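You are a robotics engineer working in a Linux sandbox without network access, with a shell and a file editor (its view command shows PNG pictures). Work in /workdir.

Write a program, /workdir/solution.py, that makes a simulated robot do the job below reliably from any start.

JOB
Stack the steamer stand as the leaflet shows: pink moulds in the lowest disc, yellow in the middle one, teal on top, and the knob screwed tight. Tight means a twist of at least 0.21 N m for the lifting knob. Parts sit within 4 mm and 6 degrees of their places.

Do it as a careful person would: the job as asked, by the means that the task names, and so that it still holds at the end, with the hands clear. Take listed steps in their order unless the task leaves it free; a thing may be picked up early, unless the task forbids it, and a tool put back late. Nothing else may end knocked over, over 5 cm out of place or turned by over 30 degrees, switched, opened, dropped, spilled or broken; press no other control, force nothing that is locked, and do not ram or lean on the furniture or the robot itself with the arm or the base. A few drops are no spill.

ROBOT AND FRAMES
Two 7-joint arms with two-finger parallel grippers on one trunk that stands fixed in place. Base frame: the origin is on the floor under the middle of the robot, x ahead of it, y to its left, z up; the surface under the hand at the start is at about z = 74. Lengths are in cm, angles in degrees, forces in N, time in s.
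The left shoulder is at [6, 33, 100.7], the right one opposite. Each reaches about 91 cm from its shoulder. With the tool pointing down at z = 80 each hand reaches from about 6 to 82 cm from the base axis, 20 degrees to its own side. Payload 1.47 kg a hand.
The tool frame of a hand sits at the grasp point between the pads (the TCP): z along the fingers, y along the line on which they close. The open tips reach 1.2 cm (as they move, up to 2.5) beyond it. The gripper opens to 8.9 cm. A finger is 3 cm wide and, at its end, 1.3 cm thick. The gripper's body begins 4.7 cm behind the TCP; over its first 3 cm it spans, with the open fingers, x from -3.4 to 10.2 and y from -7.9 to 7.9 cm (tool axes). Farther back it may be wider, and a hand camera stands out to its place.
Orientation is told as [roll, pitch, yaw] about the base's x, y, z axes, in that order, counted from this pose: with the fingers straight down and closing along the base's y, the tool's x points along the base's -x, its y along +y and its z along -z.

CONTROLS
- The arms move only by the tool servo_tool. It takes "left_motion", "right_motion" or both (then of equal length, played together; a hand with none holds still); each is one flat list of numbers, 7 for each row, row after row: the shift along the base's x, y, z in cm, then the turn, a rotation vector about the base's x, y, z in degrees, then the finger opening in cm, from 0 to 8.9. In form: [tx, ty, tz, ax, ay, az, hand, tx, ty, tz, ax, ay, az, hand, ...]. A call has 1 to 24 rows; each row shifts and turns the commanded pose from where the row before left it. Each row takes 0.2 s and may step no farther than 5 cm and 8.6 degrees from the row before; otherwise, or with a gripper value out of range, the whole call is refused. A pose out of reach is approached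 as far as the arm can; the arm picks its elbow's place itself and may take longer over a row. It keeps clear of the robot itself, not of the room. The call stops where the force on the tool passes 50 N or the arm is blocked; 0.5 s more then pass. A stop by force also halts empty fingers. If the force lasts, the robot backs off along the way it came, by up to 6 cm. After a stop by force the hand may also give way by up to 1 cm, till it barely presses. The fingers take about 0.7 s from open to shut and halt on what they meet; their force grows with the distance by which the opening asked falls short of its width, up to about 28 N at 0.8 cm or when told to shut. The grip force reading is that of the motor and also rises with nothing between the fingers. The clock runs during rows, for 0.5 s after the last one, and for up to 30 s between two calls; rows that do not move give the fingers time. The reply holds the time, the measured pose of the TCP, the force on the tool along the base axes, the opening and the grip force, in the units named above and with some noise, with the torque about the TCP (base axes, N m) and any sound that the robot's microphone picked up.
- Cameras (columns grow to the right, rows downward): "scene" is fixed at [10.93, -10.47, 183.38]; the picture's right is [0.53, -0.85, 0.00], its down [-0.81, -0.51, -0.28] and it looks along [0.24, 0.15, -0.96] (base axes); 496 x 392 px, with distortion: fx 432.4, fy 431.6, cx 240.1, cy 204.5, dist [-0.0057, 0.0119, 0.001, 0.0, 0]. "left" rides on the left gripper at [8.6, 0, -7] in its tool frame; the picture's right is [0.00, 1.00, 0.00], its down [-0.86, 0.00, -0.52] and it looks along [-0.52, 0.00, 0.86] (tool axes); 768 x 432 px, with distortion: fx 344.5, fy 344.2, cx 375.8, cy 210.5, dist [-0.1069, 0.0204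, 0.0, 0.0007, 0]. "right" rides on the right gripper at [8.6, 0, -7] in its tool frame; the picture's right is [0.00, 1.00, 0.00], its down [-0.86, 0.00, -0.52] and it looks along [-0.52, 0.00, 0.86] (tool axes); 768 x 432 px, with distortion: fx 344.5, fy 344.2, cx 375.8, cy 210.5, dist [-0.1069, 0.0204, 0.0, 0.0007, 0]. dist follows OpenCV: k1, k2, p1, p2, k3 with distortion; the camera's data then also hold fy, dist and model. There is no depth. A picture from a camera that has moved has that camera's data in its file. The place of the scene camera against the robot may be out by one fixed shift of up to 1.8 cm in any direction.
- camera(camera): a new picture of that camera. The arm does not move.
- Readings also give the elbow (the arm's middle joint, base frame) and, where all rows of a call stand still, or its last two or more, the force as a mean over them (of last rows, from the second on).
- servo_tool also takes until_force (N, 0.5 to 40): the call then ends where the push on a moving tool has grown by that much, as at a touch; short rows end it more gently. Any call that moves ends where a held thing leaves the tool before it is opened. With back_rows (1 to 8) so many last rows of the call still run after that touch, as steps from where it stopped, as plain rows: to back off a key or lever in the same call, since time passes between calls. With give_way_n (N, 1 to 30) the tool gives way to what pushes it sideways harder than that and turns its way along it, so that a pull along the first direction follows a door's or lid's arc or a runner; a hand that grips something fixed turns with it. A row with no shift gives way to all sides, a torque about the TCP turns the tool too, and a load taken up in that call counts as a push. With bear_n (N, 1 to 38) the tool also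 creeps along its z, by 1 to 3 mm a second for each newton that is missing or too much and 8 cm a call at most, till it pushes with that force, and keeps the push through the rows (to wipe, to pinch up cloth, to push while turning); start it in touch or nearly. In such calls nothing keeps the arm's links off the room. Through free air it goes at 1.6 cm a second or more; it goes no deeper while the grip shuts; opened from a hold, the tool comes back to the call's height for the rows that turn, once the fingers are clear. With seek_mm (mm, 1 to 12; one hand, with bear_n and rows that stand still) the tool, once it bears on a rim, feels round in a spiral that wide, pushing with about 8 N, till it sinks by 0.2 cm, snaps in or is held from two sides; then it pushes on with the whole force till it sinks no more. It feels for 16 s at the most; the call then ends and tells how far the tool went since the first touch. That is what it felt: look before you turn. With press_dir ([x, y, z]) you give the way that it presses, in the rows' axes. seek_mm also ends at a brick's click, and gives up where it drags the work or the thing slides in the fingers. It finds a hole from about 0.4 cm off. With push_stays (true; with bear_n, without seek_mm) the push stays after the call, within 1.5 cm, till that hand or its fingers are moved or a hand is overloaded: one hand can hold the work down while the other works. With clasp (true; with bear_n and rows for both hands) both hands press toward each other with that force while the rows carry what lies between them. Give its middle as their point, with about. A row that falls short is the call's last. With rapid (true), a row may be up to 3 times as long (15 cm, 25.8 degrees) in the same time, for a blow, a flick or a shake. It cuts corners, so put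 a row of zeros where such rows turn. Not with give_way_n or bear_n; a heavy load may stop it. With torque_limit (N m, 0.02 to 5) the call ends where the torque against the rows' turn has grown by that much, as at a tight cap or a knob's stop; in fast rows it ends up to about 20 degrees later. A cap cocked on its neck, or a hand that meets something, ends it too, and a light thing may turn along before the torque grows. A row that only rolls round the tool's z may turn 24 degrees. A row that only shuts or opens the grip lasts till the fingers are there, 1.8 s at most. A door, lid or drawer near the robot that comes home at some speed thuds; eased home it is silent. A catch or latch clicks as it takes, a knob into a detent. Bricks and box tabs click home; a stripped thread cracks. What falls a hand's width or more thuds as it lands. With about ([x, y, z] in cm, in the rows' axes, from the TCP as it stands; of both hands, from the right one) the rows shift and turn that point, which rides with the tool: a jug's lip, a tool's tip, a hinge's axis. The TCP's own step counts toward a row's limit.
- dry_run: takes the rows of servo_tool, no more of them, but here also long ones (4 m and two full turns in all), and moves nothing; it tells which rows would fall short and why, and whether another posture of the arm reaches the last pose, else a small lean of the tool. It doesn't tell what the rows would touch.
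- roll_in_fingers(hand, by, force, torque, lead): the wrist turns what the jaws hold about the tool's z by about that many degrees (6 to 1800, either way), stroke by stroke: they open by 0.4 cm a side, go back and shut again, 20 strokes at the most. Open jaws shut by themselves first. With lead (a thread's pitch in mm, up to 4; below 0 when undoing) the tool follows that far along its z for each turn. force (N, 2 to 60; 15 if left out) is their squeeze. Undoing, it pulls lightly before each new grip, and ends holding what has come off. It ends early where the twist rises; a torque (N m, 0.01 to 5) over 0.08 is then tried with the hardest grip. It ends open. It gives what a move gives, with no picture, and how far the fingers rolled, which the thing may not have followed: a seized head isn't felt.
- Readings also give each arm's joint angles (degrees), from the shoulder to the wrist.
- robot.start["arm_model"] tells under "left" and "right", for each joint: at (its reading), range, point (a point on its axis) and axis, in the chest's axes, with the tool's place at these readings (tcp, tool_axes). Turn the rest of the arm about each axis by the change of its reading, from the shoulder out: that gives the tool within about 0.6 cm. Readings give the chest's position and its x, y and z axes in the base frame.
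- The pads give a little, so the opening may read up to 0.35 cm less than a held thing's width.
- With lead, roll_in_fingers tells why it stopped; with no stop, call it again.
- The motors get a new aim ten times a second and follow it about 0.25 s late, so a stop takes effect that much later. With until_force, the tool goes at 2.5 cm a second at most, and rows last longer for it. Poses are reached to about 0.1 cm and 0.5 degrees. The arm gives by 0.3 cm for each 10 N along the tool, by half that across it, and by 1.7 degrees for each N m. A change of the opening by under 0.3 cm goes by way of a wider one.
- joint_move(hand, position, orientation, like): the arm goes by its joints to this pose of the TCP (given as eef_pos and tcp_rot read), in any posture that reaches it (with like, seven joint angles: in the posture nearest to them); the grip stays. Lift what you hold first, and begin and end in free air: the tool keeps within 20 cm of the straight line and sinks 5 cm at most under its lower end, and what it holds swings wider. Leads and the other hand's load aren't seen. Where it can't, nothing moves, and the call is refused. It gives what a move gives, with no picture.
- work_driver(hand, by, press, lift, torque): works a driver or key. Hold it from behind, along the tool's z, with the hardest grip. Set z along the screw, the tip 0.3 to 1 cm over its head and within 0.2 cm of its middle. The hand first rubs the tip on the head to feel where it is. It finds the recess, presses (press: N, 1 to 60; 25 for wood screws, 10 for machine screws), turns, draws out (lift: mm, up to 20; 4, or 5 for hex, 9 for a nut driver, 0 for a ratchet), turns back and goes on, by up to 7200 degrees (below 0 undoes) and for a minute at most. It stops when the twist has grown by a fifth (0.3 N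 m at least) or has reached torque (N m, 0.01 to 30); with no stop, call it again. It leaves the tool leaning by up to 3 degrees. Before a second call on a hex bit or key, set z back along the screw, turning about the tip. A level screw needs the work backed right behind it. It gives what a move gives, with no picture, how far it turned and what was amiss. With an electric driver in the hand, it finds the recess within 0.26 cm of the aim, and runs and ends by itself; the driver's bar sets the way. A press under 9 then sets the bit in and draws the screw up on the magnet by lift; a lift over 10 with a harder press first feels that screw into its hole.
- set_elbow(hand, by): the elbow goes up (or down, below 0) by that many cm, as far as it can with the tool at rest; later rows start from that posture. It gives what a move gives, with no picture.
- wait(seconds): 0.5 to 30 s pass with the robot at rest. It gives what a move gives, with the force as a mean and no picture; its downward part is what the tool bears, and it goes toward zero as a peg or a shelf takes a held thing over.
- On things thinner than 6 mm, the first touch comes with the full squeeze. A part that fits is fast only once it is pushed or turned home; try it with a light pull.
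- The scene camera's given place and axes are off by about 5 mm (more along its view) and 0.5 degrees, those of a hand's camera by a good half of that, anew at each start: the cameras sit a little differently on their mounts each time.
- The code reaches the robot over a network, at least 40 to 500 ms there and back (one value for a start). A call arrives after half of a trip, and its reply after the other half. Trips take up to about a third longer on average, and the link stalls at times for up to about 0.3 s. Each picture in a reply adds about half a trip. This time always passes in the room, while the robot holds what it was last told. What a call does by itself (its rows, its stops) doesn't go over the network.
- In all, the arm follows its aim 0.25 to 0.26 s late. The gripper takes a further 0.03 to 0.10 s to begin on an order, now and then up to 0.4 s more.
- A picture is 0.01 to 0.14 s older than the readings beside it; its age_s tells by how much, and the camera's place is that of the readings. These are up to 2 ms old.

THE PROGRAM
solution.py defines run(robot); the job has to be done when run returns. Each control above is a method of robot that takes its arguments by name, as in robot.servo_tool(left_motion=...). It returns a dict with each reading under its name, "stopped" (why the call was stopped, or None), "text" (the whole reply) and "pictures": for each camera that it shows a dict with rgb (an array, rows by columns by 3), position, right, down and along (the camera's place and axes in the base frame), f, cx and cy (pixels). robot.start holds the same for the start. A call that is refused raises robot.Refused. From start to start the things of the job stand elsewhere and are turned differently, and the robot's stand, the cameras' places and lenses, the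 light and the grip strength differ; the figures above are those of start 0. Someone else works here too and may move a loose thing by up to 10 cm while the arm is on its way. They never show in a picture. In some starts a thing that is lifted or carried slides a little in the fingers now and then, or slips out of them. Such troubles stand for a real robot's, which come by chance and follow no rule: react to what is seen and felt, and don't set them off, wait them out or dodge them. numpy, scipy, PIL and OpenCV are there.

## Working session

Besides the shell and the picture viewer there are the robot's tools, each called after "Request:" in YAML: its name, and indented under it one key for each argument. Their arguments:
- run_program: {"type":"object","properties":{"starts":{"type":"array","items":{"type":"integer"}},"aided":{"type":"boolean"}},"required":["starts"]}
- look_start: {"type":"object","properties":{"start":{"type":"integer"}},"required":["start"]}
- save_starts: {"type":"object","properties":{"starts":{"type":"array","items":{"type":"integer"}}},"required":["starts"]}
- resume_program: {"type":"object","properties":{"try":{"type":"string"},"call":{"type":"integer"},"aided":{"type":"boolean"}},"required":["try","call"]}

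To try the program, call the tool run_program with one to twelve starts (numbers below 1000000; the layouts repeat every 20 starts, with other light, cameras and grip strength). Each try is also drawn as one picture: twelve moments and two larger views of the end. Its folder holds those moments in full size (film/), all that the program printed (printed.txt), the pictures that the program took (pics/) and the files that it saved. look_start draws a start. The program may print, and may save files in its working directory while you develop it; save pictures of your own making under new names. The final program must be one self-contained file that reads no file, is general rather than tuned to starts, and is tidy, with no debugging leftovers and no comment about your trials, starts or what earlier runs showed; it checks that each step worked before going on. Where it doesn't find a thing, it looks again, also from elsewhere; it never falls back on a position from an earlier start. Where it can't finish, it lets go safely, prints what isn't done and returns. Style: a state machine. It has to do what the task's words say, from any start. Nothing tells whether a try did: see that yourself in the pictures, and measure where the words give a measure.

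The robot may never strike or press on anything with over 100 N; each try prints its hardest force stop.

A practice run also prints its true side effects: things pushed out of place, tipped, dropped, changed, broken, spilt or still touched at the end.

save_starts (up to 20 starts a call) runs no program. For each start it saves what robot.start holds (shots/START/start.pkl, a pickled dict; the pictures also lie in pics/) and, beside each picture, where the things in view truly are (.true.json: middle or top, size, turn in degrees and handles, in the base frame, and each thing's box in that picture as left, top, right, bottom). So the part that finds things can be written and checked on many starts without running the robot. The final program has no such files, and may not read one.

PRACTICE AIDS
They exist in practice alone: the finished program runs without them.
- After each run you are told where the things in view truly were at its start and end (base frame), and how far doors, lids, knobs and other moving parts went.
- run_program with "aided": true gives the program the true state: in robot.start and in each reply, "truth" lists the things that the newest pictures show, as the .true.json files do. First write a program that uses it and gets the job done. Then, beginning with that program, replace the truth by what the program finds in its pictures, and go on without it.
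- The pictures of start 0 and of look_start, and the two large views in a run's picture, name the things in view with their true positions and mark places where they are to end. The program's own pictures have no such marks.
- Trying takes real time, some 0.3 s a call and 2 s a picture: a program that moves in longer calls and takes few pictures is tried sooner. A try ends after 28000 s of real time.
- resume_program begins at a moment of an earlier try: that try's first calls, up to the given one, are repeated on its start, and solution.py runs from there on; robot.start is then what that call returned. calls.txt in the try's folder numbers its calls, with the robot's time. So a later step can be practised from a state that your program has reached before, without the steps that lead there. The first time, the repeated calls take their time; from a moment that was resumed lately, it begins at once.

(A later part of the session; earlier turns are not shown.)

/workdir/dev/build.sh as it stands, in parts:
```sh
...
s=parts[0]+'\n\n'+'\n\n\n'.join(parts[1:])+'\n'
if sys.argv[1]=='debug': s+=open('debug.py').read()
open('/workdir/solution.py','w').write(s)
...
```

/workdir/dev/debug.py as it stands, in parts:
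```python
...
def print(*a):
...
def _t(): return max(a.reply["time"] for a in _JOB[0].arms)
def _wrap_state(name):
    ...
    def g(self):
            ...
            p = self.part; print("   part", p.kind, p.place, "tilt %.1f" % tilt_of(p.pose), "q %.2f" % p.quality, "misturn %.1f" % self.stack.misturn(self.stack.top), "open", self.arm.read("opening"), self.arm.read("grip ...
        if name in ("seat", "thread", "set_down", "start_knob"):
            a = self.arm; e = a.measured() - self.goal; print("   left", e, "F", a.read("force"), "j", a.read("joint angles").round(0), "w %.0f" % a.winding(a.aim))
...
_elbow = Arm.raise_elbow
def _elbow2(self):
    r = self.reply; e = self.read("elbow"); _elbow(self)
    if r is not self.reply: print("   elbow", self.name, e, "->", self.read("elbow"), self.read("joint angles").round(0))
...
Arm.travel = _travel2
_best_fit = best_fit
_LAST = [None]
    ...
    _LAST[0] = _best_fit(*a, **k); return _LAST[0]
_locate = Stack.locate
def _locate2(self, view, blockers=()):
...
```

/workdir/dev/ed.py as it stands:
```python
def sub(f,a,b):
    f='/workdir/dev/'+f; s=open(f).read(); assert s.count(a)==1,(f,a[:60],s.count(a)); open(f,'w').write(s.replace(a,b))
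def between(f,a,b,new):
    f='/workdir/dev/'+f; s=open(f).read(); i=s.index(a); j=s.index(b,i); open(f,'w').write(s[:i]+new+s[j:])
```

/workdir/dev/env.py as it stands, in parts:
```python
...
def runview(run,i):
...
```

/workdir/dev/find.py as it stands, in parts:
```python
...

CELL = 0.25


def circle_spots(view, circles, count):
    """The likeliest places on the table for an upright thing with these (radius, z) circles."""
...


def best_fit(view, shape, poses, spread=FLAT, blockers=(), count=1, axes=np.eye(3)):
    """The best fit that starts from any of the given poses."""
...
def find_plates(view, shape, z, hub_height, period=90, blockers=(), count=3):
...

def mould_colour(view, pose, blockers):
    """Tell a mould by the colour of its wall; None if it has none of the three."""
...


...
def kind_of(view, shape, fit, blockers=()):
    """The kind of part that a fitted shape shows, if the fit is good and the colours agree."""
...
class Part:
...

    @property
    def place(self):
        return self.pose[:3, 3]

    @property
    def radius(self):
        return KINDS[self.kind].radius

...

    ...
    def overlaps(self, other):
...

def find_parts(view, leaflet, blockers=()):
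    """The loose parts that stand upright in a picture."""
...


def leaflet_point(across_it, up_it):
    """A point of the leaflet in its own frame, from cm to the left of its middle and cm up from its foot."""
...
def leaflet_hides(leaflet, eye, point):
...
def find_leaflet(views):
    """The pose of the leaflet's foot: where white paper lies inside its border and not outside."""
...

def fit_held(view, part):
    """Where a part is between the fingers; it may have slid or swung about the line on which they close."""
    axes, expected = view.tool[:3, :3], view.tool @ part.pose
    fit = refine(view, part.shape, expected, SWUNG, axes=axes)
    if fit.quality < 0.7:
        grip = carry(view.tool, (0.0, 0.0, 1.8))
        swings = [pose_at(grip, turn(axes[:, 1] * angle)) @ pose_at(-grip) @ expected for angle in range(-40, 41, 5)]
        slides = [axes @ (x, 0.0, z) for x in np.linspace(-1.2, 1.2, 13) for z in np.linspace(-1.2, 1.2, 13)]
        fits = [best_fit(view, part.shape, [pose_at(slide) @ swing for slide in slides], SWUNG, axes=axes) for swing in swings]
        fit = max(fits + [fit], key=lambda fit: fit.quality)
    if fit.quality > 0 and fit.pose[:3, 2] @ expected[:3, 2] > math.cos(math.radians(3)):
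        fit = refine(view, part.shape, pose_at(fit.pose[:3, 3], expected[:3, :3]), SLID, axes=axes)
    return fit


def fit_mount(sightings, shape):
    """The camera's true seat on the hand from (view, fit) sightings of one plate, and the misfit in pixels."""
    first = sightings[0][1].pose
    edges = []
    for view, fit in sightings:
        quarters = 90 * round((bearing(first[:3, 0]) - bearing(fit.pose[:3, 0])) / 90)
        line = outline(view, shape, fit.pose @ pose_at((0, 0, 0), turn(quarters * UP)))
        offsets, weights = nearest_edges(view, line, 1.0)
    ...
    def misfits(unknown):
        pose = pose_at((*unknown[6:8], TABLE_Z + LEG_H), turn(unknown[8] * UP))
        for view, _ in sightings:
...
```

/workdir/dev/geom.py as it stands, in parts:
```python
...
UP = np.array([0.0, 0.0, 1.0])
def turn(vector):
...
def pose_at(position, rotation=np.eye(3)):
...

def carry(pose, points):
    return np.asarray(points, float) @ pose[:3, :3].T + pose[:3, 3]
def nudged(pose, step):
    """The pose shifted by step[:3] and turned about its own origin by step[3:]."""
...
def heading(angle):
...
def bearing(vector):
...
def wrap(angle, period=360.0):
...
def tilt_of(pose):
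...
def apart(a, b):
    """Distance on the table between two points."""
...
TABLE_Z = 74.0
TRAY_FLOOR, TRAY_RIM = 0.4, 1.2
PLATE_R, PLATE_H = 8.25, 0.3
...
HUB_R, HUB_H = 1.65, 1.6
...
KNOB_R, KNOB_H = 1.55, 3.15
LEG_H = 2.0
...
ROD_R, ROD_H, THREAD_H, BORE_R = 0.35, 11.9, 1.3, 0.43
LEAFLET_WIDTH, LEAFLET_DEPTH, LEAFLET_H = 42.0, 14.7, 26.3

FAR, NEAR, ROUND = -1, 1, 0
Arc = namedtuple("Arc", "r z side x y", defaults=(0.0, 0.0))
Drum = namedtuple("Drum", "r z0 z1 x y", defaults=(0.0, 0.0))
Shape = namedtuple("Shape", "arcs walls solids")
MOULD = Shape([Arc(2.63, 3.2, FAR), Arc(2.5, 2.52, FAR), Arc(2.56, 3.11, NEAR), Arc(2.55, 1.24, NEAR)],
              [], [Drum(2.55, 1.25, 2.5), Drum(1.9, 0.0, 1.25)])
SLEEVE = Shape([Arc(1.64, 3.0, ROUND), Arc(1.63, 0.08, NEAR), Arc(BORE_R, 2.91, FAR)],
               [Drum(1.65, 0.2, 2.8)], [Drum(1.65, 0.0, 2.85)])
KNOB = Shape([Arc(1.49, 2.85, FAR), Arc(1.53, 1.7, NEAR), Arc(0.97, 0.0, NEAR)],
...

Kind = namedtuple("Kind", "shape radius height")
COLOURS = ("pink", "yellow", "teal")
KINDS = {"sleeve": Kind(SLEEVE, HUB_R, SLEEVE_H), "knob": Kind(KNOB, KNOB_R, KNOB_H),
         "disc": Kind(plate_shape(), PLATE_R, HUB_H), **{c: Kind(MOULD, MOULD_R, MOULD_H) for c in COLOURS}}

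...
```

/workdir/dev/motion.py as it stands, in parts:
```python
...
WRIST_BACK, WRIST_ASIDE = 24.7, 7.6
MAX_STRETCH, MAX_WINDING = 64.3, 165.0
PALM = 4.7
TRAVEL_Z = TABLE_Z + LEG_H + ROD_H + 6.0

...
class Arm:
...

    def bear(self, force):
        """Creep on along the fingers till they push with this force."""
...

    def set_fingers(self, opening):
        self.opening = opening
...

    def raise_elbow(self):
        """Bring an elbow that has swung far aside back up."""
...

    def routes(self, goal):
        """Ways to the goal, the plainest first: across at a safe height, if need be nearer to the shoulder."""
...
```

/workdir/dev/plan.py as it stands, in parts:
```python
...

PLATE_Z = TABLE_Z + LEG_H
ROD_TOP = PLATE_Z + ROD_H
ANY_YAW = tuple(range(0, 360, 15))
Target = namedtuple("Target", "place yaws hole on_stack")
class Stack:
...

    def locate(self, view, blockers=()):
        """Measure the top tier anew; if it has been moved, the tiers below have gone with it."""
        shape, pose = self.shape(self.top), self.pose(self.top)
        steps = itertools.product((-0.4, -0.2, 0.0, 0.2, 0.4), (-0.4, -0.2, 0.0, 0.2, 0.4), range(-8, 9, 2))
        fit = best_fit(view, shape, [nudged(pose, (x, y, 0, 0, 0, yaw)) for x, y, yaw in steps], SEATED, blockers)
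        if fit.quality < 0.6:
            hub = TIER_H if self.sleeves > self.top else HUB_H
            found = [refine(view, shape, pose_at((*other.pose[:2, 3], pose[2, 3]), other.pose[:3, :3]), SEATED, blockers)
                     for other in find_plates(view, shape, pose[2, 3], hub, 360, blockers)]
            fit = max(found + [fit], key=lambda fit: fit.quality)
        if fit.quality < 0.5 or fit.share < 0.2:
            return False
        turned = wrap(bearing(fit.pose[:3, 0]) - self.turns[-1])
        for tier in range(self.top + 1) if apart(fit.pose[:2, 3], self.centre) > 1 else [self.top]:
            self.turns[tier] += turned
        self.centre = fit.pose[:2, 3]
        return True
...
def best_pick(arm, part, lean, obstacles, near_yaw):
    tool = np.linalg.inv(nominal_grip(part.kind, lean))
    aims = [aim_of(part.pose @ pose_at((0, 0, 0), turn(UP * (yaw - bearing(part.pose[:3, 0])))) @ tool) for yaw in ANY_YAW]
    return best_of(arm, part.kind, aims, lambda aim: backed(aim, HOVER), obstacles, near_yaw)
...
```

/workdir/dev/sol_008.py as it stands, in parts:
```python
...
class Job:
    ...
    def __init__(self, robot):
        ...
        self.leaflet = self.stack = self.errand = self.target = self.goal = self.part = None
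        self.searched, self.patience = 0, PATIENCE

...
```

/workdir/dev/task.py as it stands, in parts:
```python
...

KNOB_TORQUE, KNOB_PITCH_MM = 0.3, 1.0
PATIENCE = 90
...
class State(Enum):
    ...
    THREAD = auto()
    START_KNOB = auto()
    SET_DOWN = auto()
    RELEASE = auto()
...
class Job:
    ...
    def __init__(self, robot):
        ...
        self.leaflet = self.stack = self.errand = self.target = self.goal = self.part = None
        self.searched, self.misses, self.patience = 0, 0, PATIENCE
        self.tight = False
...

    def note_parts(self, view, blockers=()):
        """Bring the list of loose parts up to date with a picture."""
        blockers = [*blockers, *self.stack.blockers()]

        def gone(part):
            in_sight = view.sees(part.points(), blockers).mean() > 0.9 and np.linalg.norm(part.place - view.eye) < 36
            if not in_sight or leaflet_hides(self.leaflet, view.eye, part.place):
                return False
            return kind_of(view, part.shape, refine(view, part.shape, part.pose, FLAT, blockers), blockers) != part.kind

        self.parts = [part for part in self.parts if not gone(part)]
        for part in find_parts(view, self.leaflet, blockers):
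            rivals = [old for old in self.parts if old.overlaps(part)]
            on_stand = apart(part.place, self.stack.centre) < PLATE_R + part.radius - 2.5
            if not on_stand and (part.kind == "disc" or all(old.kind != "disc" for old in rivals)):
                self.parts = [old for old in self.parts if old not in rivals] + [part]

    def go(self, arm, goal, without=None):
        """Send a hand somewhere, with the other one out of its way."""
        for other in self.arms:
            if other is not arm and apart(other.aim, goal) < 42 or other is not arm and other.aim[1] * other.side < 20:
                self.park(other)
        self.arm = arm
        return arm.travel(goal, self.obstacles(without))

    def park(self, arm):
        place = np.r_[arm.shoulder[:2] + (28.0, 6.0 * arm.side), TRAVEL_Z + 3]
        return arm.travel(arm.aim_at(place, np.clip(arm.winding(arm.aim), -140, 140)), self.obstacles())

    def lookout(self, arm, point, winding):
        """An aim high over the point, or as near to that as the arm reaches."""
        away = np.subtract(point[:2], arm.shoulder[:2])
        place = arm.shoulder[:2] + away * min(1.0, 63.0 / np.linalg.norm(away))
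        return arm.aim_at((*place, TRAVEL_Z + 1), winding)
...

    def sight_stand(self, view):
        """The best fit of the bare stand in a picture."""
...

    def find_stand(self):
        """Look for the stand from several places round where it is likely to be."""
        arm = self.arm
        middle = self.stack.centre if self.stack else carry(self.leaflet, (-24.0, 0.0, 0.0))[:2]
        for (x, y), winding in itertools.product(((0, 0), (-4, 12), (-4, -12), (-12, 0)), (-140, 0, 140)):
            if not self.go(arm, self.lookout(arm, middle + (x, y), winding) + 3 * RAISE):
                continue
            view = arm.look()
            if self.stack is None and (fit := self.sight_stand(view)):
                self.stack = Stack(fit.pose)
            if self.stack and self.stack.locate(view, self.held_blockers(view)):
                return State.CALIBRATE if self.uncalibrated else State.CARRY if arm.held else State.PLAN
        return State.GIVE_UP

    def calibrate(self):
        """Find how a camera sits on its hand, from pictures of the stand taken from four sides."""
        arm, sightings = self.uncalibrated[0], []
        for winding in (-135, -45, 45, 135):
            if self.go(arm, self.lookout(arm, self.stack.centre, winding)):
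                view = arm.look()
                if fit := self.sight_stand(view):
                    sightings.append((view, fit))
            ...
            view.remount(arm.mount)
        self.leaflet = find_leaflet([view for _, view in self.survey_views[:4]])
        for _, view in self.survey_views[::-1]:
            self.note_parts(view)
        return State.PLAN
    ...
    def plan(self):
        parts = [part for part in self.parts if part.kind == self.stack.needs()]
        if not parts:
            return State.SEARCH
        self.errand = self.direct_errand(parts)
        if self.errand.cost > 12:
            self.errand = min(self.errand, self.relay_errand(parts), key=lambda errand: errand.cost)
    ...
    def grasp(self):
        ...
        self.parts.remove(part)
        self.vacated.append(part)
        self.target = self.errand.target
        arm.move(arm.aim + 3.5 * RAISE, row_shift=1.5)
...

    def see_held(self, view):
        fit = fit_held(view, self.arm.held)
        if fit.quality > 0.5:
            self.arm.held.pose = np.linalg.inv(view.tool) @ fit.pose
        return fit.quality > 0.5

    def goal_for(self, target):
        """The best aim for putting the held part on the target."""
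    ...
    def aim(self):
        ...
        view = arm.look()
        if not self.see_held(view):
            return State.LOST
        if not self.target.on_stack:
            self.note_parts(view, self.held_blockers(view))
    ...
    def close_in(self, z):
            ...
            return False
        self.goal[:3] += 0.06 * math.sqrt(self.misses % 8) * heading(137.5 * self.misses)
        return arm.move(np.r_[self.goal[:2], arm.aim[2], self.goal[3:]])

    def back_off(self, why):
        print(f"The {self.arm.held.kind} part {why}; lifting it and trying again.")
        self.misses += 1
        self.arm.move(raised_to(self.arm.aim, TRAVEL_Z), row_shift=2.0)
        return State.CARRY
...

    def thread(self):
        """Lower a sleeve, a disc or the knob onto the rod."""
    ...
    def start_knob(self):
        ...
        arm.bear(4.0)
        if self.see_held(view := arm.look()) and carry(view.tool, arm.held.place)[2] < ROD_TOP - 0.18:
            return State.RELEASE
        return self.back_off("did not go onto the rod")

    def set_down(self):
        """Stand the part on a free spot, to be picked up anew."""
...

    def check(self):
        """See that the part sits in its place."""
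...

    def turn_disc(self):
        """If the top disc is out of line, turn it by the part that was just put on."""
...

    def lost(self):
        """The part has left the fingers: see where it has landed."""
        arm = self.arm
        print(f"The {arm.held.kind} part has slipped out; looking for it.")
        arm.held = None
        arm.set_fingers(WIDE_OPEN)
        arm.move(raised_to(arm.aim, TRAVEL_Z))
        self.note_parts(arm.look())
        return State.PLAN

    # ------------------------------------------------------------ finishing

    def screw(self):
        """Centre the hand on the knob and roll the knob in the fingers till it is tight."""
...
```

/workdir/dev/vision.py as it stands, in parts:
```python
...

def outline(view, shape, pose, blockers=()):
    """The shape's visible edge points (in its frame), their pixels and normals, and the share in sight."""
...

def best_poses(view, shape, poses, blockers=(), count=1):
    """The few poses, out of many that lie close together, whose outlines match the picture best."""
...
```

View /workdir/dev/v.png

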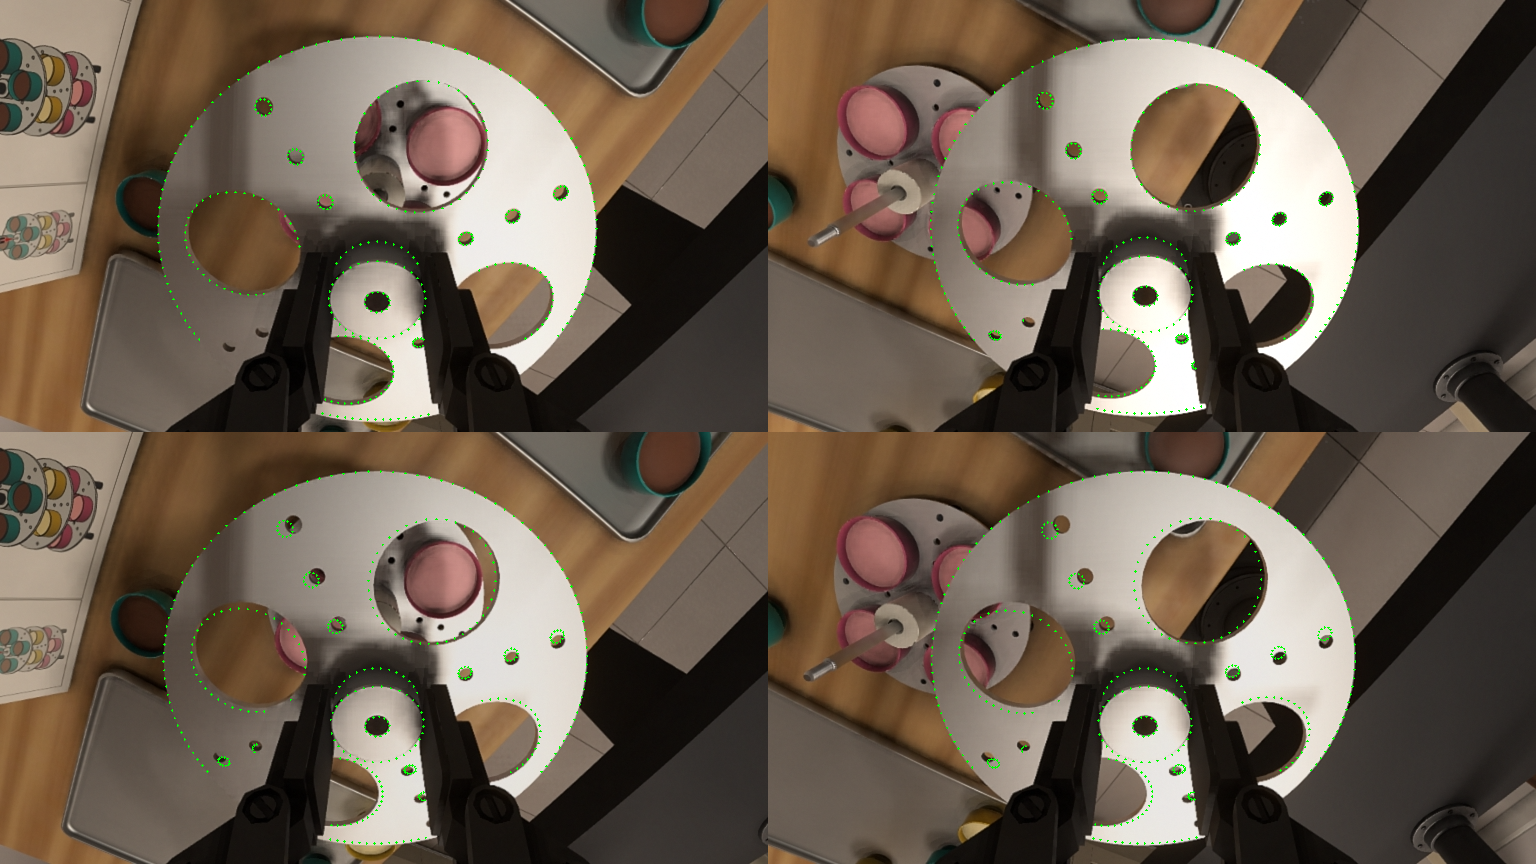

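```bash
cd /workdir/dev; python3 - <<'E'
from ed import *
# ---- find.py
between('find.py','def fit_held(','def fit_mount(','''def fit_held(view, part):
    """Where a part is between the fingers; it may have slid or swung about the line on which they close."""
    axes, expected, disc = view.tool[:3, :3], view.tool @ part.pose, part.kind == "disc"
    fit = refine(view, part.shape, expected, SWUNG, axes=axes)
    if fit.quality < 0.7:
        grip = carry(view.tool, (0.0, 0.0, 1.8))
        swings = [pose_at(grip, turn(axes[:, 1] * angle)) @ pose_at(-grip) @ expected for angle in range(-40, 41, 5)]
        slides = [pose_at(axes @ (x, 0.0, z)) for x in np.linspace(-1.2, 1.2, 13) for z in np.linspace(-1.2, 1.2, 13)]
        spins = [spun(angle) for angle in (range(-12, 13, 3) if disc else [0])]
        fits = [best_fit(view, part.shape, [slide @ swing @ spin for spin in spins for slide in slides], SWUNG, axes=axes)
                for swing in swings]
        fit = max(fits + [fit], key=lambda fit: fit.quality)
    if disc:
        return refine(view, part.shape, fit.pose, LOOSE) if fit.quality > 0 else fit
    if fit.quality > 0 and fit.pose[:3, 2] @ expected[:3, 2] > math.cos(math.radians(3)):
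        return refine(view, part.shape, pose_at(fit.pose[:3, 3], expected[:3, :3]), SLID, axes=axes)
    return fit


''')
sub('geom.py','def carry(','''def spun(angle):
    """A pose that only turns about z."""
    return pose_at((0.0, 0.0, 0.0), turn(angle * UP))


def carry(''')
sub('find.py','fit.pose @ pose_at((0, 0, 0), turn(quarters * UP))','fit.pose @ spun(quarters)')
sub('plan.py','part.pose @ pose_at((0, 0, 0), turn(UP * (yaw - bearing(part.pose[:3, 0])))) @ tool','part.pose @ spun(yaw - bearing(part.pose[:3, 0])) @ tool')
E
cat > a2.py <<'E'
from env import *
import time
# rod support for plate candidates in early pictures
ROD=Shape([], [Drum(ROD_R, HUB_H+0.3, ROD_H-THREAD_H)], [])
for run in ['013_start41','013_start44','013_start46','013_start47','008']:
  for i in range(0,10):
    v=runview(run,i); v.remount(np.zeros(6)); o=[]
    for f in find_plates(v,plate_shape(rod=ROD_H),PLATE_Z,HUB_H,count=4):
        if f.quality>0.5:
            r=refine(v,ROD,f.pose,np.array([.2,.2,.01,.5,.5,.01]))
            o.append('%s q%.2f rod%.2f/%.1f'%(f.pose[:3,3].round(1),f.quality,r.quality,r.share))
    print(run,i,*o)
E
cd ..; python3 dev/a2.py
```

```text
013_start41 0 [63.3 33.3 74.9] q0.87 rod0.00/0.2 [54.3  4.  76.2] q0.82 rod0.00/0.3
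013_start41 1 [63.4 33.4 74.7] q0.89 rod0.28/1.0
013_start41 2 [ 63.6 -21.9  74.5] q0.85 rod0.21/1.0
013_start41 3 [ 64.  -21.8  74.3] q0.90 rod0.20/1.0
013_start41 4 [54.3  4.1 76.2] q0.88 rod0.65/1.0 [ 64.  -21.7  74.8] q0.87 rod0.16/1.0
013_start41 5 [54.4  4.1 76.2] q0.90 rod0.70/1.0 [ 64.  -21.7  74.8] q0.87 rod0.11/0.7
013_start41 6 [54.3  4.2 76.1] q0.93 rod0.84/1.0
013_start41 7 [54.2  4.2 76.1] q0.92 rod0.86/1.0 [ 63.9 -21.7  74.6] q0.91 rod0.22/0.5
013_start41 8 [54.3  4.1 76.2] q0.89 rod0.67/1.0 [ 63.9 -21.6  74.9] q0.90 rod0.08/1.0
013_start41 9 [54.1  4.2 75.8] q0.92 rod0.61/1.0
013_start44 0 [59.3 11.2 75.8] q0.83 rod0.84/1.0 [63.  37.6 74.7] q0.85 rod0.10/1.0
013_start44 1 [63.2 37.9 74.4] q0.90 rod0.24/1.0
013_start44 2 [ 62.1 -15.1  74.1] q0.83 rod0.17/1.0
013_start44 3 [ 62.  -15.3  74.7] q0.57 rod0.11/1.0
013_start44 4 [59.4 11.2 75.9] q0.84 rod0.61/1.0 [ 62.3 -14.6  74.4] q0.87 rod0.12/1.0
013_start44 5 [59.4 11.3 75.8] q0.92 rod0.62/1.0
013_start44 6 [58.9 11.9 75.8] q0.92 rod0.82/1.0
013_start44 7 [58.4 11.4 75.9] q0.93 rod0.76/1.0 [ 61.4 -14.3  74.4] q0.91 rod0.07/1.0
013_start44 8 [58.8 10.8 75.9] q0.90 rod0.65/1.0 [ 61.8 -14.7  74.6] q0.90 rod0.09/1.0
013_start44 9 [59.4 11.2 75.4] q0.84 rod0.57/1.0
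013_start46 0 [67.4 24.7 75.1] q0.80 rod0.22/0.7
013_start46 1 [67.9 24.6 74.7] q0.87 rod0.19/1.0
013_start46 2 [53.  -2.4 75.9] q0.79 rod0.00/0.3
013_start46 3 [ 68.3 -29.1  74.5] q0.82 rod0.11/1.0
013_start46 4 [67.8 24.9 74.9] q0.88 rod0.15/1.0 [52.4 -2.2 76.5] q0.95 rod0.66/1.0
013_start46 5 [53.6 -2.6 76.4] q0.92 rod0.81/1.0 [69.1 24.5 74.8] q0.90 rod0.13/1.0
013_start46 6 [52.5 -2.3 76.4] q0.90 rod0.59/1.0
013_start46 7 [53.2 -2.9 76.4] q0.91 rod0.71/1.0
013_start46 8 [53.8 -2.1 76.4] q0.95 rod0.87/1.0
013_start46 9 [53.  -1.5 76.4] q0.92 rod0.83/1.0
013_start47 0 [58.9 23.2 75.1] q0.88 rod0.18/1.0
013_start47 1 [58.8 23.2 75. ] q0.84 rod0.16/1.0
013_start47 2 [48.1 -3.4 75.6] q0.82 rod0.74/0.5 [ 58.5 -32.1  74.6] q0.84 rod0.30/0.6
013_start47 3 [ 58.7 -32.   74.5] q0.75 rod0.15/1.0
013_start47 4 [48.  -3.5 76.4] q0.87 rod0.62/1.0 [ 58.6 -31.9  75.2] q0.88 rod0.12/1.0
013_start47 5 [48.  -3.5 76.4] q0.86 rod0.60/1.0
013_start47 6 [48.6 -3.4 76.4] q0.87 rod0.74/1.0
013_start47 7 [48.5 -2.8 76.5] q0.91 rod0.84/1.0
013_start47 8 [ 58.5 -31.2  75.1] q0.89 rod0.21/0.8
013_start47 9 [48.  -3.5 76. ] q0.90 rod0.64/1.0
008 0 [53.6 31.1 74.4] q0.88 rod0.29/1.0
008 1 [53.6 31.3 74.5] q0.80 rod0.27/1.0
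008 2 [ 53.8 -26.6  74.5] q0.87 rod0.15/1.0
008 3
008 4 [41.5  1.2 75.8] q0.88 rod0.71/1.0
008 5 [41.5  1.3 75.8] q0.87 rod0.70/1.0
008 6 [41.8  1.5 75.8] q0.89 rod0.74/1.0
008 7 [41.5  1.8 75.8] q0.91 rod0.83/1.0
008 8 [41.2  1.5 75.8] q0.86 rod0.76/1.0
008 9 [41.3  1.6 75.9] q0.89 rod0.72/1.0
```

```bash
cd /workdir/dev; cp find.py find_old.py; python3 - <<'E'
from ed import *
between('find.py','def circle_spots(','def mould_colour(','''def circle_votes(view, grid, radius, z):
    """For each place of a grid on the table: how well the picture shows a level circle round it at this height."""
    soft = cv2.GaussianBlur(view.rgb, (0, 0), max(0.3 * CELL * view.focal[0] / (view.eye[2] - z), 0.3))
    pixels = view.project(np.dstack([*grid, np.full_like(grid[0], z)]))
    tensor = edge_tensor(sample(soft, pixels), 0.8)
    field = tensor / (tensor[..., :1] + 2 * view.faint) * view.shows_room(pixels)[..., None]
    cells = np.arange(-math.ceil(radius / CELL) - 3, math.ceil(radius / CELL) + 4)
    u, v = np.meshgrid(cells, cells)
    band = np.exp(-0.5 * (np.hypot(u, v) - radius / CELL) ** 2)
    return sum(cv2.filter2D(field[..., channel], -1, band * wave(2 * np.arctan2(v, u)) / band.sum(),
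                            borderType=cv2.BORDER_CONSTANT) for channel, wave in ((1, np.cos), (2, np.sin)))


def likely_poses(view, circles, z, count, yaws=(0,)):
    """The likeliest poses for an upright thing that has these circles and its foot at this height."""
    height, axis = view.eye[2] - z - circles[0].z, view.camera[:3, 2]
    centre = view.eye + axis * height / max(-axis[2], 0.6)
    steps = np.arange(-1.3 * height, 1.3 * height, CELL)
    x, y = np.meshgrid(centre[0] + steps, centre[1] + steps)
    maps = {(r, up): circle_votes(view, (x, y), r, z + up) for r, up in {circle[:2] for circle in circles}}
    by_yaw = []
    for yaw in yaws:
        shifts = np.rint(carry(spun(yaw), [(c.x, c.y, 0.0) for c in circles]) / CELL).astype(int)
        by_yaw.append(np.mean([np.roll(maps[c[:2]], -shift[1::-1], (0, 1)) for c, shift in zip(circles, shifts)], 0))
    votes, turns = np.max(by_yaw, 0), np.take(yaws, np.argmax(by_yaw, 0))
    peaks = (votes == cv2.dilate(votes, np.ones((7, 7)))) & (votes > 0.1)
    spots = np.c_[x[peaks], y[peaks], turns[peaks]][np.argsort(-votes[peaks])[:count]]
    return [pose_at((x, y, z), turn(yaw * UP)) for x, y, yaw in spots]


def best_fit(view, shape, poses, spread=FLAT, blockers=(), axes=np.eye(3)):
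    """The fit that starts from the best of the given poses."""
    pose = best_pose(view, shape, poses, blockers)
    return NO_FIT if pose is None else refine(view, shape, pose, spread, blockers, axes)


def fit_near(view, shape, pose, spread=FLAT, blockers=(), reach=0.6, yaws=(0,), rises=(0,)):
    """The fit of a shape that lies within reach of the pose."""
    steps = np.linspace(-reach, reach, 2 * round(reach / 0.2) + 1)
    poses = [pose_at((x, y, z)) @ turned for turned in (pose @ spun(yaw) for yaw in yaws)
             for z in rises for x in steps for y in steps]
    return best_fit(view, shape, poses, spread, blockers)


def likely_plates(view, shape, z, count, period=90):
    circles = [arc for arc in shape.arcs if arc.r > 1.5 and arc.side != NEAR]
    return likely_poses(view, circles, z, count, range(0, period, 4))


def find_bare_stand(view):
    """The fit of a plate with a rod on it, if the picture shows one."""
    shape, rod = plate_shape(rod=ROD_H), Shape([], [Drum(ROD_R, HUB_H + 0.3, ROD_H - THREAD_H)], [])
    for pose in likely_plates(view, shape, PLATE_Z, 4):
        fit = fit_near(view, shape, pose, yaws=SMALL_TURNS, rises=(-0.5, 0.0, 0.5))
        if fit.quality > 0.6 and fit.share > 0.3 and refine(view, rod, fit.pose, FLAT / 10).quality > 0.45:
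            return fit
    return None


''')
sub('find.py','CELL = 0.25\n','CELL = 0.25\nSMALL_TURNS = range(-8, 9, 2)\n')
between('vision.py','def best_poses(','@@@','') if False else None
s=open('vision.py').read(); i=s.index('def best_poses(')
open('vision.py','w').write(s[:i]+'''def best_pose(view, shape, poses, blockers=()):
    """The pose, out of many that lie close together, whose outline matches the picture best."""
    line = outline(view, shape, poses[len(poses) // 2], blockers)
    if len(line.points) < 20:
        return None
    poses = np.array(poses)
    points = np.einsum("pij,nj->pni", poses[:, :3, :3], line.points) + poses[:, None, :3, 3]
    return poses[across(sample(view.field, view.project(points)), line.normals).mean(1).argmax()]
''')
between('find.py','def find_parts(','def leaflet_point(','''def part_near(view, shape, pose, blockers):
    """The part of this shape that the picture shows near the pose, if any. It may lean, as on the rim of a tray."""
    yaws = SMALL_TURNS if shape is DISC else (0,)
    fit = fit_near(view, shape, pose, FLAT, blockers, 0.8, yaws)
    if 0.3 < fit.quality < 0.7:
        leaning = refine(view, shape, refine(view, shape, fit.pose, LOOSE, blockers).pose, LOOSE, blockers)
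        fit = leaning if leaning.quality > max(fit.quality + 0.15, 0.68) else fit
    kind = kind_of(view, shape, fit, blockers)
    return Part(kind, fit.pose, fit.quality) if kind and abs(fit.pose[2, 3] - pose[2, 3]) < 1.1 else None


def find_parts(view, leaflet, blockers=(), known=()):
    """The loose parts in a picture: those that stand upright, and the known ones if they are still there."""
    z = TABLE_Z + TRAY_FLOOR / 2
    guesses = [(part.shape, part.pose) for part in known] + [(DISC, pose) for pose in likely_plates(view, DISC, z, 3)]
    for shape, circles, count in ((MOULD, MOULD.arcs[:2], 14), (SLEEVE, SLEEVE.arcs[::2], 5),
                                  (KNOB, [Arc(KNOB_R, 2.3, ROUND)], 6)):
        guesses += [(shape, pose) for pose in likely_poses(view, circles, z, count)]
    found = [part_near(view, shape, pose, blockers) for shape, pose in guesses
             if not leaflet_hides(leaflet, view.eye, pose[:3, 3] + 2 * UP)]
    parts = []
    for part in sorted(filter(None, found), key=lambda part: (part.kind != "disc", -part.quality)):
        if not any(part.overlaps(other) for other in parts):
            parts.append(part)
    return parts


''')
sub('geom.py','''Kind = namedtuple(''','''DISC = plate_shape()
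Kind = namedtuple(''')
sub('geom.py','Kind(plate_shape(), PLATE_R','Kind(DISC, PLATE_R')
between('plan.py','    def locate(','\n\n# -----','''    def locate(self, view, blockers=()):
        """Measure the top tier anew; if it has been moved, the tiers below have gone with it."""
        shape, pose = self.shape(self.top), self.pose(self.top)
        fit = fit_near(view, shape, pose, SEATED, blockers, 0.8, SMALL_TURNS)
        if fit.quality < 0.6:
            others = [fit_near(view, shape, guess, SEATED, blockers, 0.6, SMALL_TURNS)
                      for guess in likely_plates(view, shape, pose[2, 3], 6, 360) if apart(guess[:3, 3], self.centre) < 15]
            fit = max([fit] + [other for other in others if other.quality > 0.55 and other.share > 0.35], key=quality_of)
        if fit.quality < 0.5 or fit.share < 0.2:
            return False
        turned = wrap(bearing(fit.pose[:3, 0]) - self.turns[-1])
        for tier in range(self.top + 1) if apart(fit.pose[:2, 3], self.centre) > 1 else [self.top]:
            self.turns[tier] += turned
        self.centre = fit.pose[:2, 3]
        return True
''')
sub('vision.py','def outline(','''def quality_of(fit):
    return fit.quality


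def outline(''')
sub('find.py','fit = max(fits + [fit], key=lambda fit: fit.quality)','fit = max(fits + [fit], key=quality_of)')
E
cat > a3.py <<'E'
from env import *
import time,sys
old={}; exec(compile(''.join(open('/workdir/dev/sol_008.py').read().split('# ---- debug only')[:1]),'o','exec'),old)
old['KNOB']=KNOB
for run,step in [('013_start41',5),('013_start46',5),('013_start47',3),('008',4)]:
  d=glob.glob(f'/workdir/runs/{run}*')[0]; M=load(d+'/meta.pkl'); n=[0,0]; T=[0,0]
  models=[load(f) for f in sorted(glob.glob(d+'/model_*.pkl'))]
  for i in range(14,len(M),step):
    v=runview(run,i)
    if v.meta['held']: continue
    b=v.stack.blockers(); res=[]
    for k,f in enumerate((old['find_parts'],find_parts)):
        t=time.time(); r=[p for p in f(v,v.meta['leaflet'],b) if apart(p.place,v.stack.centre)>PLATE_R+p.radius-2.5]; T[k]+=time.time()-t; n[k]+=len(r); res.append(r)
    known=[(k,p[:3,3]) for m in models for k,p in m['parts']]
    for k in (0,1):
        for p in res[k]:
            if not any(kk==p.kind and apart(pp,p.place)<1.5 for kk,pp in known): print('  ',run,i,'on'[k],'odd',p.kind,p.place,'q%.2f tilt %.0f'%(p.quality,tilt_of(p.pose)))
            elif k==1 and tilt_of(p.pose)>0.5: print('  ',run,i,'tilted',p.kind,p.place,'q%.2f tilt %.0f'%(p.quality,tilt_of(p.pose)))
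  print(run,n,np.round(T,1))
E
cd ..; python3 dev/a3.py
```

```text
   013_start41 99 tilted disc [40.16 -5.53 74.7 ] q0.74 tilt 5
   013_start41 119 tilted disc [40.2  -5.5  74.76] q0.87 tilt 5
   013_start41 124 tilted teal [42.91 36.65 74.16] q0.79 tilt 2
   013_start41 144 tilted disc [40.08 -5.25 74.37] q0.85 tilt 5
013_start41 [26, 28] [18.5 31.5]
   013_start46 54 tilted yellow [55.59 33.96 74.3 ] q0.83 tilt 1
013_start46 [41, 44] [12.7 19.7]
013_start47 [9, 9] [4.3 6.1]
008 [18, 18] [ 9.1 12.8]
```

```bash
cd /workdir/dev; python3 - <<'E'
from ed import *
# ---- motion
between('motion.py','    def bear(','    def set_fingers(','''    def bear(self, force, seek_mm=0):
        """Creep down till the hand pushes with this force; with seek_mm, feel round for a hole as well."""
        options = {"seek_mm": seek_mm} if seek_mm else {}
        self.play([self.aim] * 6, bear_n=force, press_dir=[0, 0, -1], **options)
        self.take_aim_from_readings()

''')
between('motion.py','    def raise_elbow(','    def routes(','''    def raise_elbow(self, slack=18.0):
        """Bring an elbow that has swung aside by more than the slack back up."""
        aside = np.cross(UP, heading(bearing(self.aim[:3] - self.shoulder))) @ (self.read("elbow") - self.shoulder)
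        if abs(aside) > slack:
            self.reply = self.robot.set_elbow(hand=self.name, by=20)
            self.take_aim_from_readings()

    def cramped(self):
        """Whether the shoulder has wound itself up to near its end."""
        return abs(self.read("joint angles")[0]) > MAX_SHOULDER

    def unwind(self, goal, obstacles):
        """Turn the shoulder toward the goal, at the place where the upper arm is upright and the hand stays put."""
        way = bearing(goal[:3] - self.shoulder)
        wrist = self.shoulder + UPRIGHT_WRIST[0] * heading(way) + UPRIGHT_WRIST[1] * UP
        aim = np.r_[wrist + WRIST_BACK * tool_pose(goal)[:3, 2], goal[3:]]
        self.travel(aim, obstacles)
        if apart(self.aim, aim) < 6 and self.aim[2] > aim[2] - 3:
            self.raise_elbow(0.0)
            like = [-self.side * way, 0.0, 0.0, 120.0, 0.0, 60.0, self.winding(aim)]
            self.reply = self.robot.joint_move(hand=self.name, position=aim[:3].tolist(), orientation=wrap(aim[3:]).tolist(), like=like)
            self.take_aim_from_readings()

''')
sub('motion.py','MAX_STRETCH, MAX_WINDING = 64.3, 165.0\n','MAX_STRETCH, MAX_WINDING, MAX_SHOULDER = 64.3, 165.0, 135.0\nUPRIGHT_WRIST = (46.0, 24.0)\n')
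# ---- task
between('task.py','    def note_parts(','    def park(','''    def note_parts(self, view, blockers=()):
        """Bring the list of loose parts up to date with a picture."""
        blockers = [*blockers, *self.stack.blockers()]

        def in_sight(part):
            near = np.linalg.norm(part.place - view.eye) < 36 and not leaflet_hides(self.leaflet, view.eye, part.place)
            return view.sees(part.points(), blockers).mean() if near else 0.0

        found = find_parts(view, self.leaflet, blockers, [part for part in self.parts if in_sight(part) > 0.3])
        self.parts = [part for part in self.parts if in_sight(part) < 0.9]
        for part in found:
            rivals = [old for old in self.parts if old.overlaps(part)]
            seated = apart(part.place, self.stack.centre) < PLATE_R and part.place[2] < PLATE_Z - 0.5
            if not seated and (part.kind == "disc" or all(old.kind != "disc" for old in rivals)):
                self.parts = [old for old in self.parts if old not in rivals] + [part]

    def go(self, arm, goal):
        """Send a hand somewhere, with the other one out of its way."""
        other = self.other(arm)
        if apart(other.aim, goal) < 42 or other.aim[1] * other.side < 20:
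            self.park(other)
        self.arm, obstacles = arm, self.obstacles()
        if arm.travel(goal, obstacles) and not arm.cramped():
            return True
        if arm.cramped():
            arm.unwind(goal, obstacles)
            return arm.travel(goal, obstacles)
        return False

    def other(self, arm):
        return self.arms[arm is self.arms[0]]

''')
between('task.py','    def sight_stand(','    def calibrate(','''    def find_stand(self):
        """Look for the stand with a free hand, from several places round where it is likely to be."""
        worker = self.arm
        arm = self.other(worker) if worker.held else worker
        middle = self.stack.centre if self.stack else carry(self.leaflet, (-24.0, 0.0, 0.0))[:2]
        for (x, y), winding in itertools.product(((0, 0), (-4, 12), (-4, -12), (-12, 0)), (-130, 0, 130)):
            if not self.go(arm, self.lookout(arm, middle + (x, y), winding) + 3 * RAISE):
                continue
            view = arm.look()
            if self.uncalibrated and (fit := find_bare_stand(view)):
                self.stack = Stack(fit.pose)
                return State.CALIBRATE
            if not self.uncalibrated and self.stack.locate(view):
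                self.arm = worker
                return State.CARRY if worker.held else State.PLAN
        self.arm = worker
        return State.GIVE_UP

''')
sub('task.py','if fit := self.sight_stand(view):','if fit := find_bare_stand(view):')
sub('task.py','''        self.leaflet = find_leaflet([view for _, view in self.survey_views[:4]])
''','''        leaflet = find_leaflet([view for _, view in self.survey_views[:4]])
        self.leaflet = self.leaflet if leaflet is None else leaflet
''')
sub('task.py','''        self.goal[:3] += 0.06 * math.sqrt(self.misses % 8) * heading(137.5 * self.misses)
''','')
sub('task.py','        self.misses += 1\n','')
s=open('task.py').read().replace('self.searched, self.misses, self.patience = 0, 0, PATIENCE','self.searched, self.patience = 0, PATIENCE'); open('task.py','w').write(s)
sub('task.py','    START_KNOB = auto()\n','    FEEL_WAY = auto()\n')
between('task.py','    def thread(','    def set_down(','''    def foot_on_rod(self):
        """How low a part's foot is once nothing but its seat can stop it."""
        return ROD_TOP - (KNOB_ENTRY if self.arm.held.kind == "knob" else THREAD_H + 0.6)

    def thread(self):
        """Lower a sleeve, a disc or the knob onto the end of the rod."""
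        if not self.close_in(ROD_TOP + 1.9):
            return self.back_off("is not over the rod")
        self.arm.glide(self.with_foot_at(ROD_TOP - THREAD_H - 0.8), 0.6, 4.0, 0.15)
        if self.arm.held.kind == "knob":
            self.arm.bear(4.0)
        return State.FEEL_WAY

    def feel_way(self):
        """Where the part bears on the rod's end or on the step under the thread, feel for the way on."""
        arm = self.arm
        for seek_mm in (0, 3, 0, 3, 0, 5, 0):
            if not arm.holds():
                return State.LOST
            self.see_held(view := arm.look())
            if carry(view.tool, arm.held.place)[2] < self.foot_on_rod():
                break
            arm.bear(5.0, seek_mm)
        else:
            return self.back_off("did not go onto the rod")
        if arm.held.kind != "knob" and self.height_left() > 0.2:
            arm.glide(np.r_[arm.aim[:2], self.goal[2] + 0.08, arm.aim[3:]], 2.2, 10.0, 0.4)
        return State.RELEASE

''')
sub('task.py','KNOB_TORQUE, KNOB_PITCH_MM = 0.3, 1.0','KNOB_TORQUE, KNOB_PITCH_MM, KNOB_ENTRY = 0.3, 1.0, 0.2')
between('task.py','    def check(','    def turn_disc(','''    def see_placed(self, view):
        """The part that was just let go, as the picture shows it at its place or askew near it."""
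        part, stack = self.part, self.stack
        pose = pose_at((*part.place[:2], self.target.place[2]), turn(bearing(part.pose[:3, 0]) * UP))
        shape = plate_shape(rod=ROD_TOP - pose[2, 3]) if part.kind == "disc" else part.shape
        blockers, yaws = ([], SMALL_TURNS) if part.kind == "disc" else (stack.blockers(stack.top), (0,))
        fits = [fit_near(view, shape, pose, LOOSE, blockers, 0.4, yaws, (0.0, 0.35, 0.7))]
        if fits[0].quality < 0.6 and self.target.hole is None:
            fits += [fit_near(view, shape, pose_at(z * UP) @ pose, LOOSE, blockers, 0.4, yaws, (-0.3, 0.0, 0.3))
                     for z in np.arange(1.0, ROD_TOP - pose[2, 3], 0.9)]
        elif fits[0].quality < 0.6:
            fits += [fit_near(view, shape, nudged(pose, np.r_[UP, lean * heading(way)]), LOOSE, blockers, 1.6, yaws, (-0.5, 0.0, 0.5))
                     for lean in (8, 20, 32) for way in range(0, 360, 45)]
        fit = max(fits, key=quality_of)
        return Part(part.kind, fit.pose, fit.quality) if fit.quality > 0.5 else None

    def check(self):
        """See that the part sits in its place; if it doesn't seem to, look from other sides as well."""
        arm, kind, askew = self.arm, self.part.kind, []
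        for winding in (None, -100, 100):
            if winding is not None and not self.go(arm, self.lookout(arm, self.target.place, winding)):
                continue
            part = self.see_placed(view := arm.look())
            if part is None:
                continue
            above = part.place[2] - self.target.place[2]
            if abs(above) > (1.2 if kind == "knob" else 0.5) or tilt_of(part.pose) > 6:
                askew.append(part)
                continue
            self.part = part
            if kind == "knob":
                return State.CLEAR if self.tight and above < 0.4 else State.SCREW
            self.stack.add(part, self.target.hole)
            print(f"Placed: {kind}.")
            self.searched, self.patience = 0, PATIENCE
            return State.TURN_DISC if self.stack.locate(view) else State.FIND_STAND
        print(f"The {kind} part does not sit in its place.")
        self.parts += sorted(askew, key=quality_of)[-1:]
        return State.PLAN

''')
between('task.py','    def lost(','    # ------------------------------------------------------------ finishing','''    def lost(self):
        """The part has left the fingers: see where it has landed."""
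        arm = self.arm
        print(f"The {arm.held.kind} part has slipped out; looking for it.")
        if self.target.on_stack and apart(carry(tool_pose(arm.aim), arm.held.place), self.target.place) < 1.5:
            return State.RELEASE
        arm.held = None
        arm.move(raised_to(arm.aim, TRAVEL_Z))
        arm.set_fingers(WIDE_OPEN)
        self.note_parts(arm.look())
        return State.PLAN

''')
sub('task.py','''        if not self.see_held(view):
            return State.LOST
        if not self.target.on_stack:''','''        self.see_held(view)
        if not self.target.on_stack:''')
sub('task.py','''        view = arm.look()
        if not self.see_held(view):
            return False
''','''        self.see_held(view := arm.look())
''')
between('task.py','    def see_held(','    def goal_for(','''    def see_held(self, view):
        fit = fit_held(view, self.arm.held)
        if fit.quality > 0.45:
            self.arm.held.pose = np.linalg.inv(view.tool) @ fit.pose

''')
sub('task.py','''        if not parts:
            return State.SEARCH
        self.errand = self.direct_errand(parts)''','''        if not parts:
            return State.SEARCH
        parts = [part for part in parts if not part.on_table] or parts
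        self.errand = self.direct_errand(parts)''')
sub('task.py','''        self.vacated.append(part)
''','''        if part.on_table and tilt_of(part.pose) < 1:
            self.vacated.append(part)
''')
sub('find.py','''    @property
    def blocker(self):''','''    @property
    def on_table(self):
        return self.place[2] < PLATE_Z - 0.5

    @property
    def blocker(self):''')
sub('task.py','apart(part.place, self.stack.centre) < PLATE_R and part.place[2] < PLATE_Z - 0.5','part.on_table and apart(part.place, self.stack.centre) < PLATE_R')
sub('plan.py','PLATE_Z = TABLE_Z + LEG_H\nROD_TOP = PLATE_Z + ROD_H\n','')
sub('geom.py','LEAFLET_WIDTH, LEAFLET_DEPTH','PLATE_Z = TABLE_Z + LEG_H\nROD_TOP = PLATE_Z + ROD_H\nLEAFLET_WIDTH, LEAFLET_DEPTH')
sub('motion.py','TRAVEL_Z = TABLE_Z + LEG_H + ROD_H + 6.0','TRAVEL_Z = ROD_TOP + 6.0')
sub('find.py','pose_at((*unknown[6:8], TABLE_Z + LEG_H)','pose_at((*unknown[6:8], PLATE_Z)')
sub('debug.py','"set_down", "start_knob"','"set_down", "feel_way"')
sub('debug.py','''def _elbow2(self):
    r = self.reply; e = self.read("elbow"); _elbow(self)''','''def _elbow2(self, *a):
    r = self.reply; e = self.read("elbow"); _elbow(self, *a)''')
between('debug.py','_best_fit = best_fit','_locate = Stack','''_unwind = Arm.unwind
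def _unwind2(self, goal, obs):
    j = self.read("joint angles").round(0); t = _t(); _unwind(self, goal, obs)
    print("   unwind", self.name, j, "->", self.read("joint angles").round(0), self.aim, "%.0f s" % (_t() - t))
Arm.unwind = _unwind2
_bear = Arm.bear
def _bear2(self, *a):
    p = self.measured(); _bear(self, *a); print("   bear", a, self.measured() - p, self.reply["text"].split("first touch:")[1:])
Arm.bear = _bear2
''')
E
cat > x2.py <<'E'
def run(robot):
    j = _resume(robot); n = [0]
    def release():
        n[0] += 1
        if n[0] == 4:
            del j.release; return State.RELEASE
        return j.back_off("test")
    j.release = release
    plan = j.plan
    j.plan = lambda: State.END if j.stack.top == 1 else plan()
    j.run(State.PLAN)
E
cd /workdir; python3 dev/mkres.py runs/013_start41/model_0263.pkl dev/x2.py; awk '$2>259 && $2<269' runs/013_start41/calls.txt
```

```text
1597 solution.py
130 260.1 s servo_tool
131 261.2 s servo_tool
132 263.2 s servo_tool
133 263.3 s camera
134 267.5 s servo_tool
135 267.6 s camera
```

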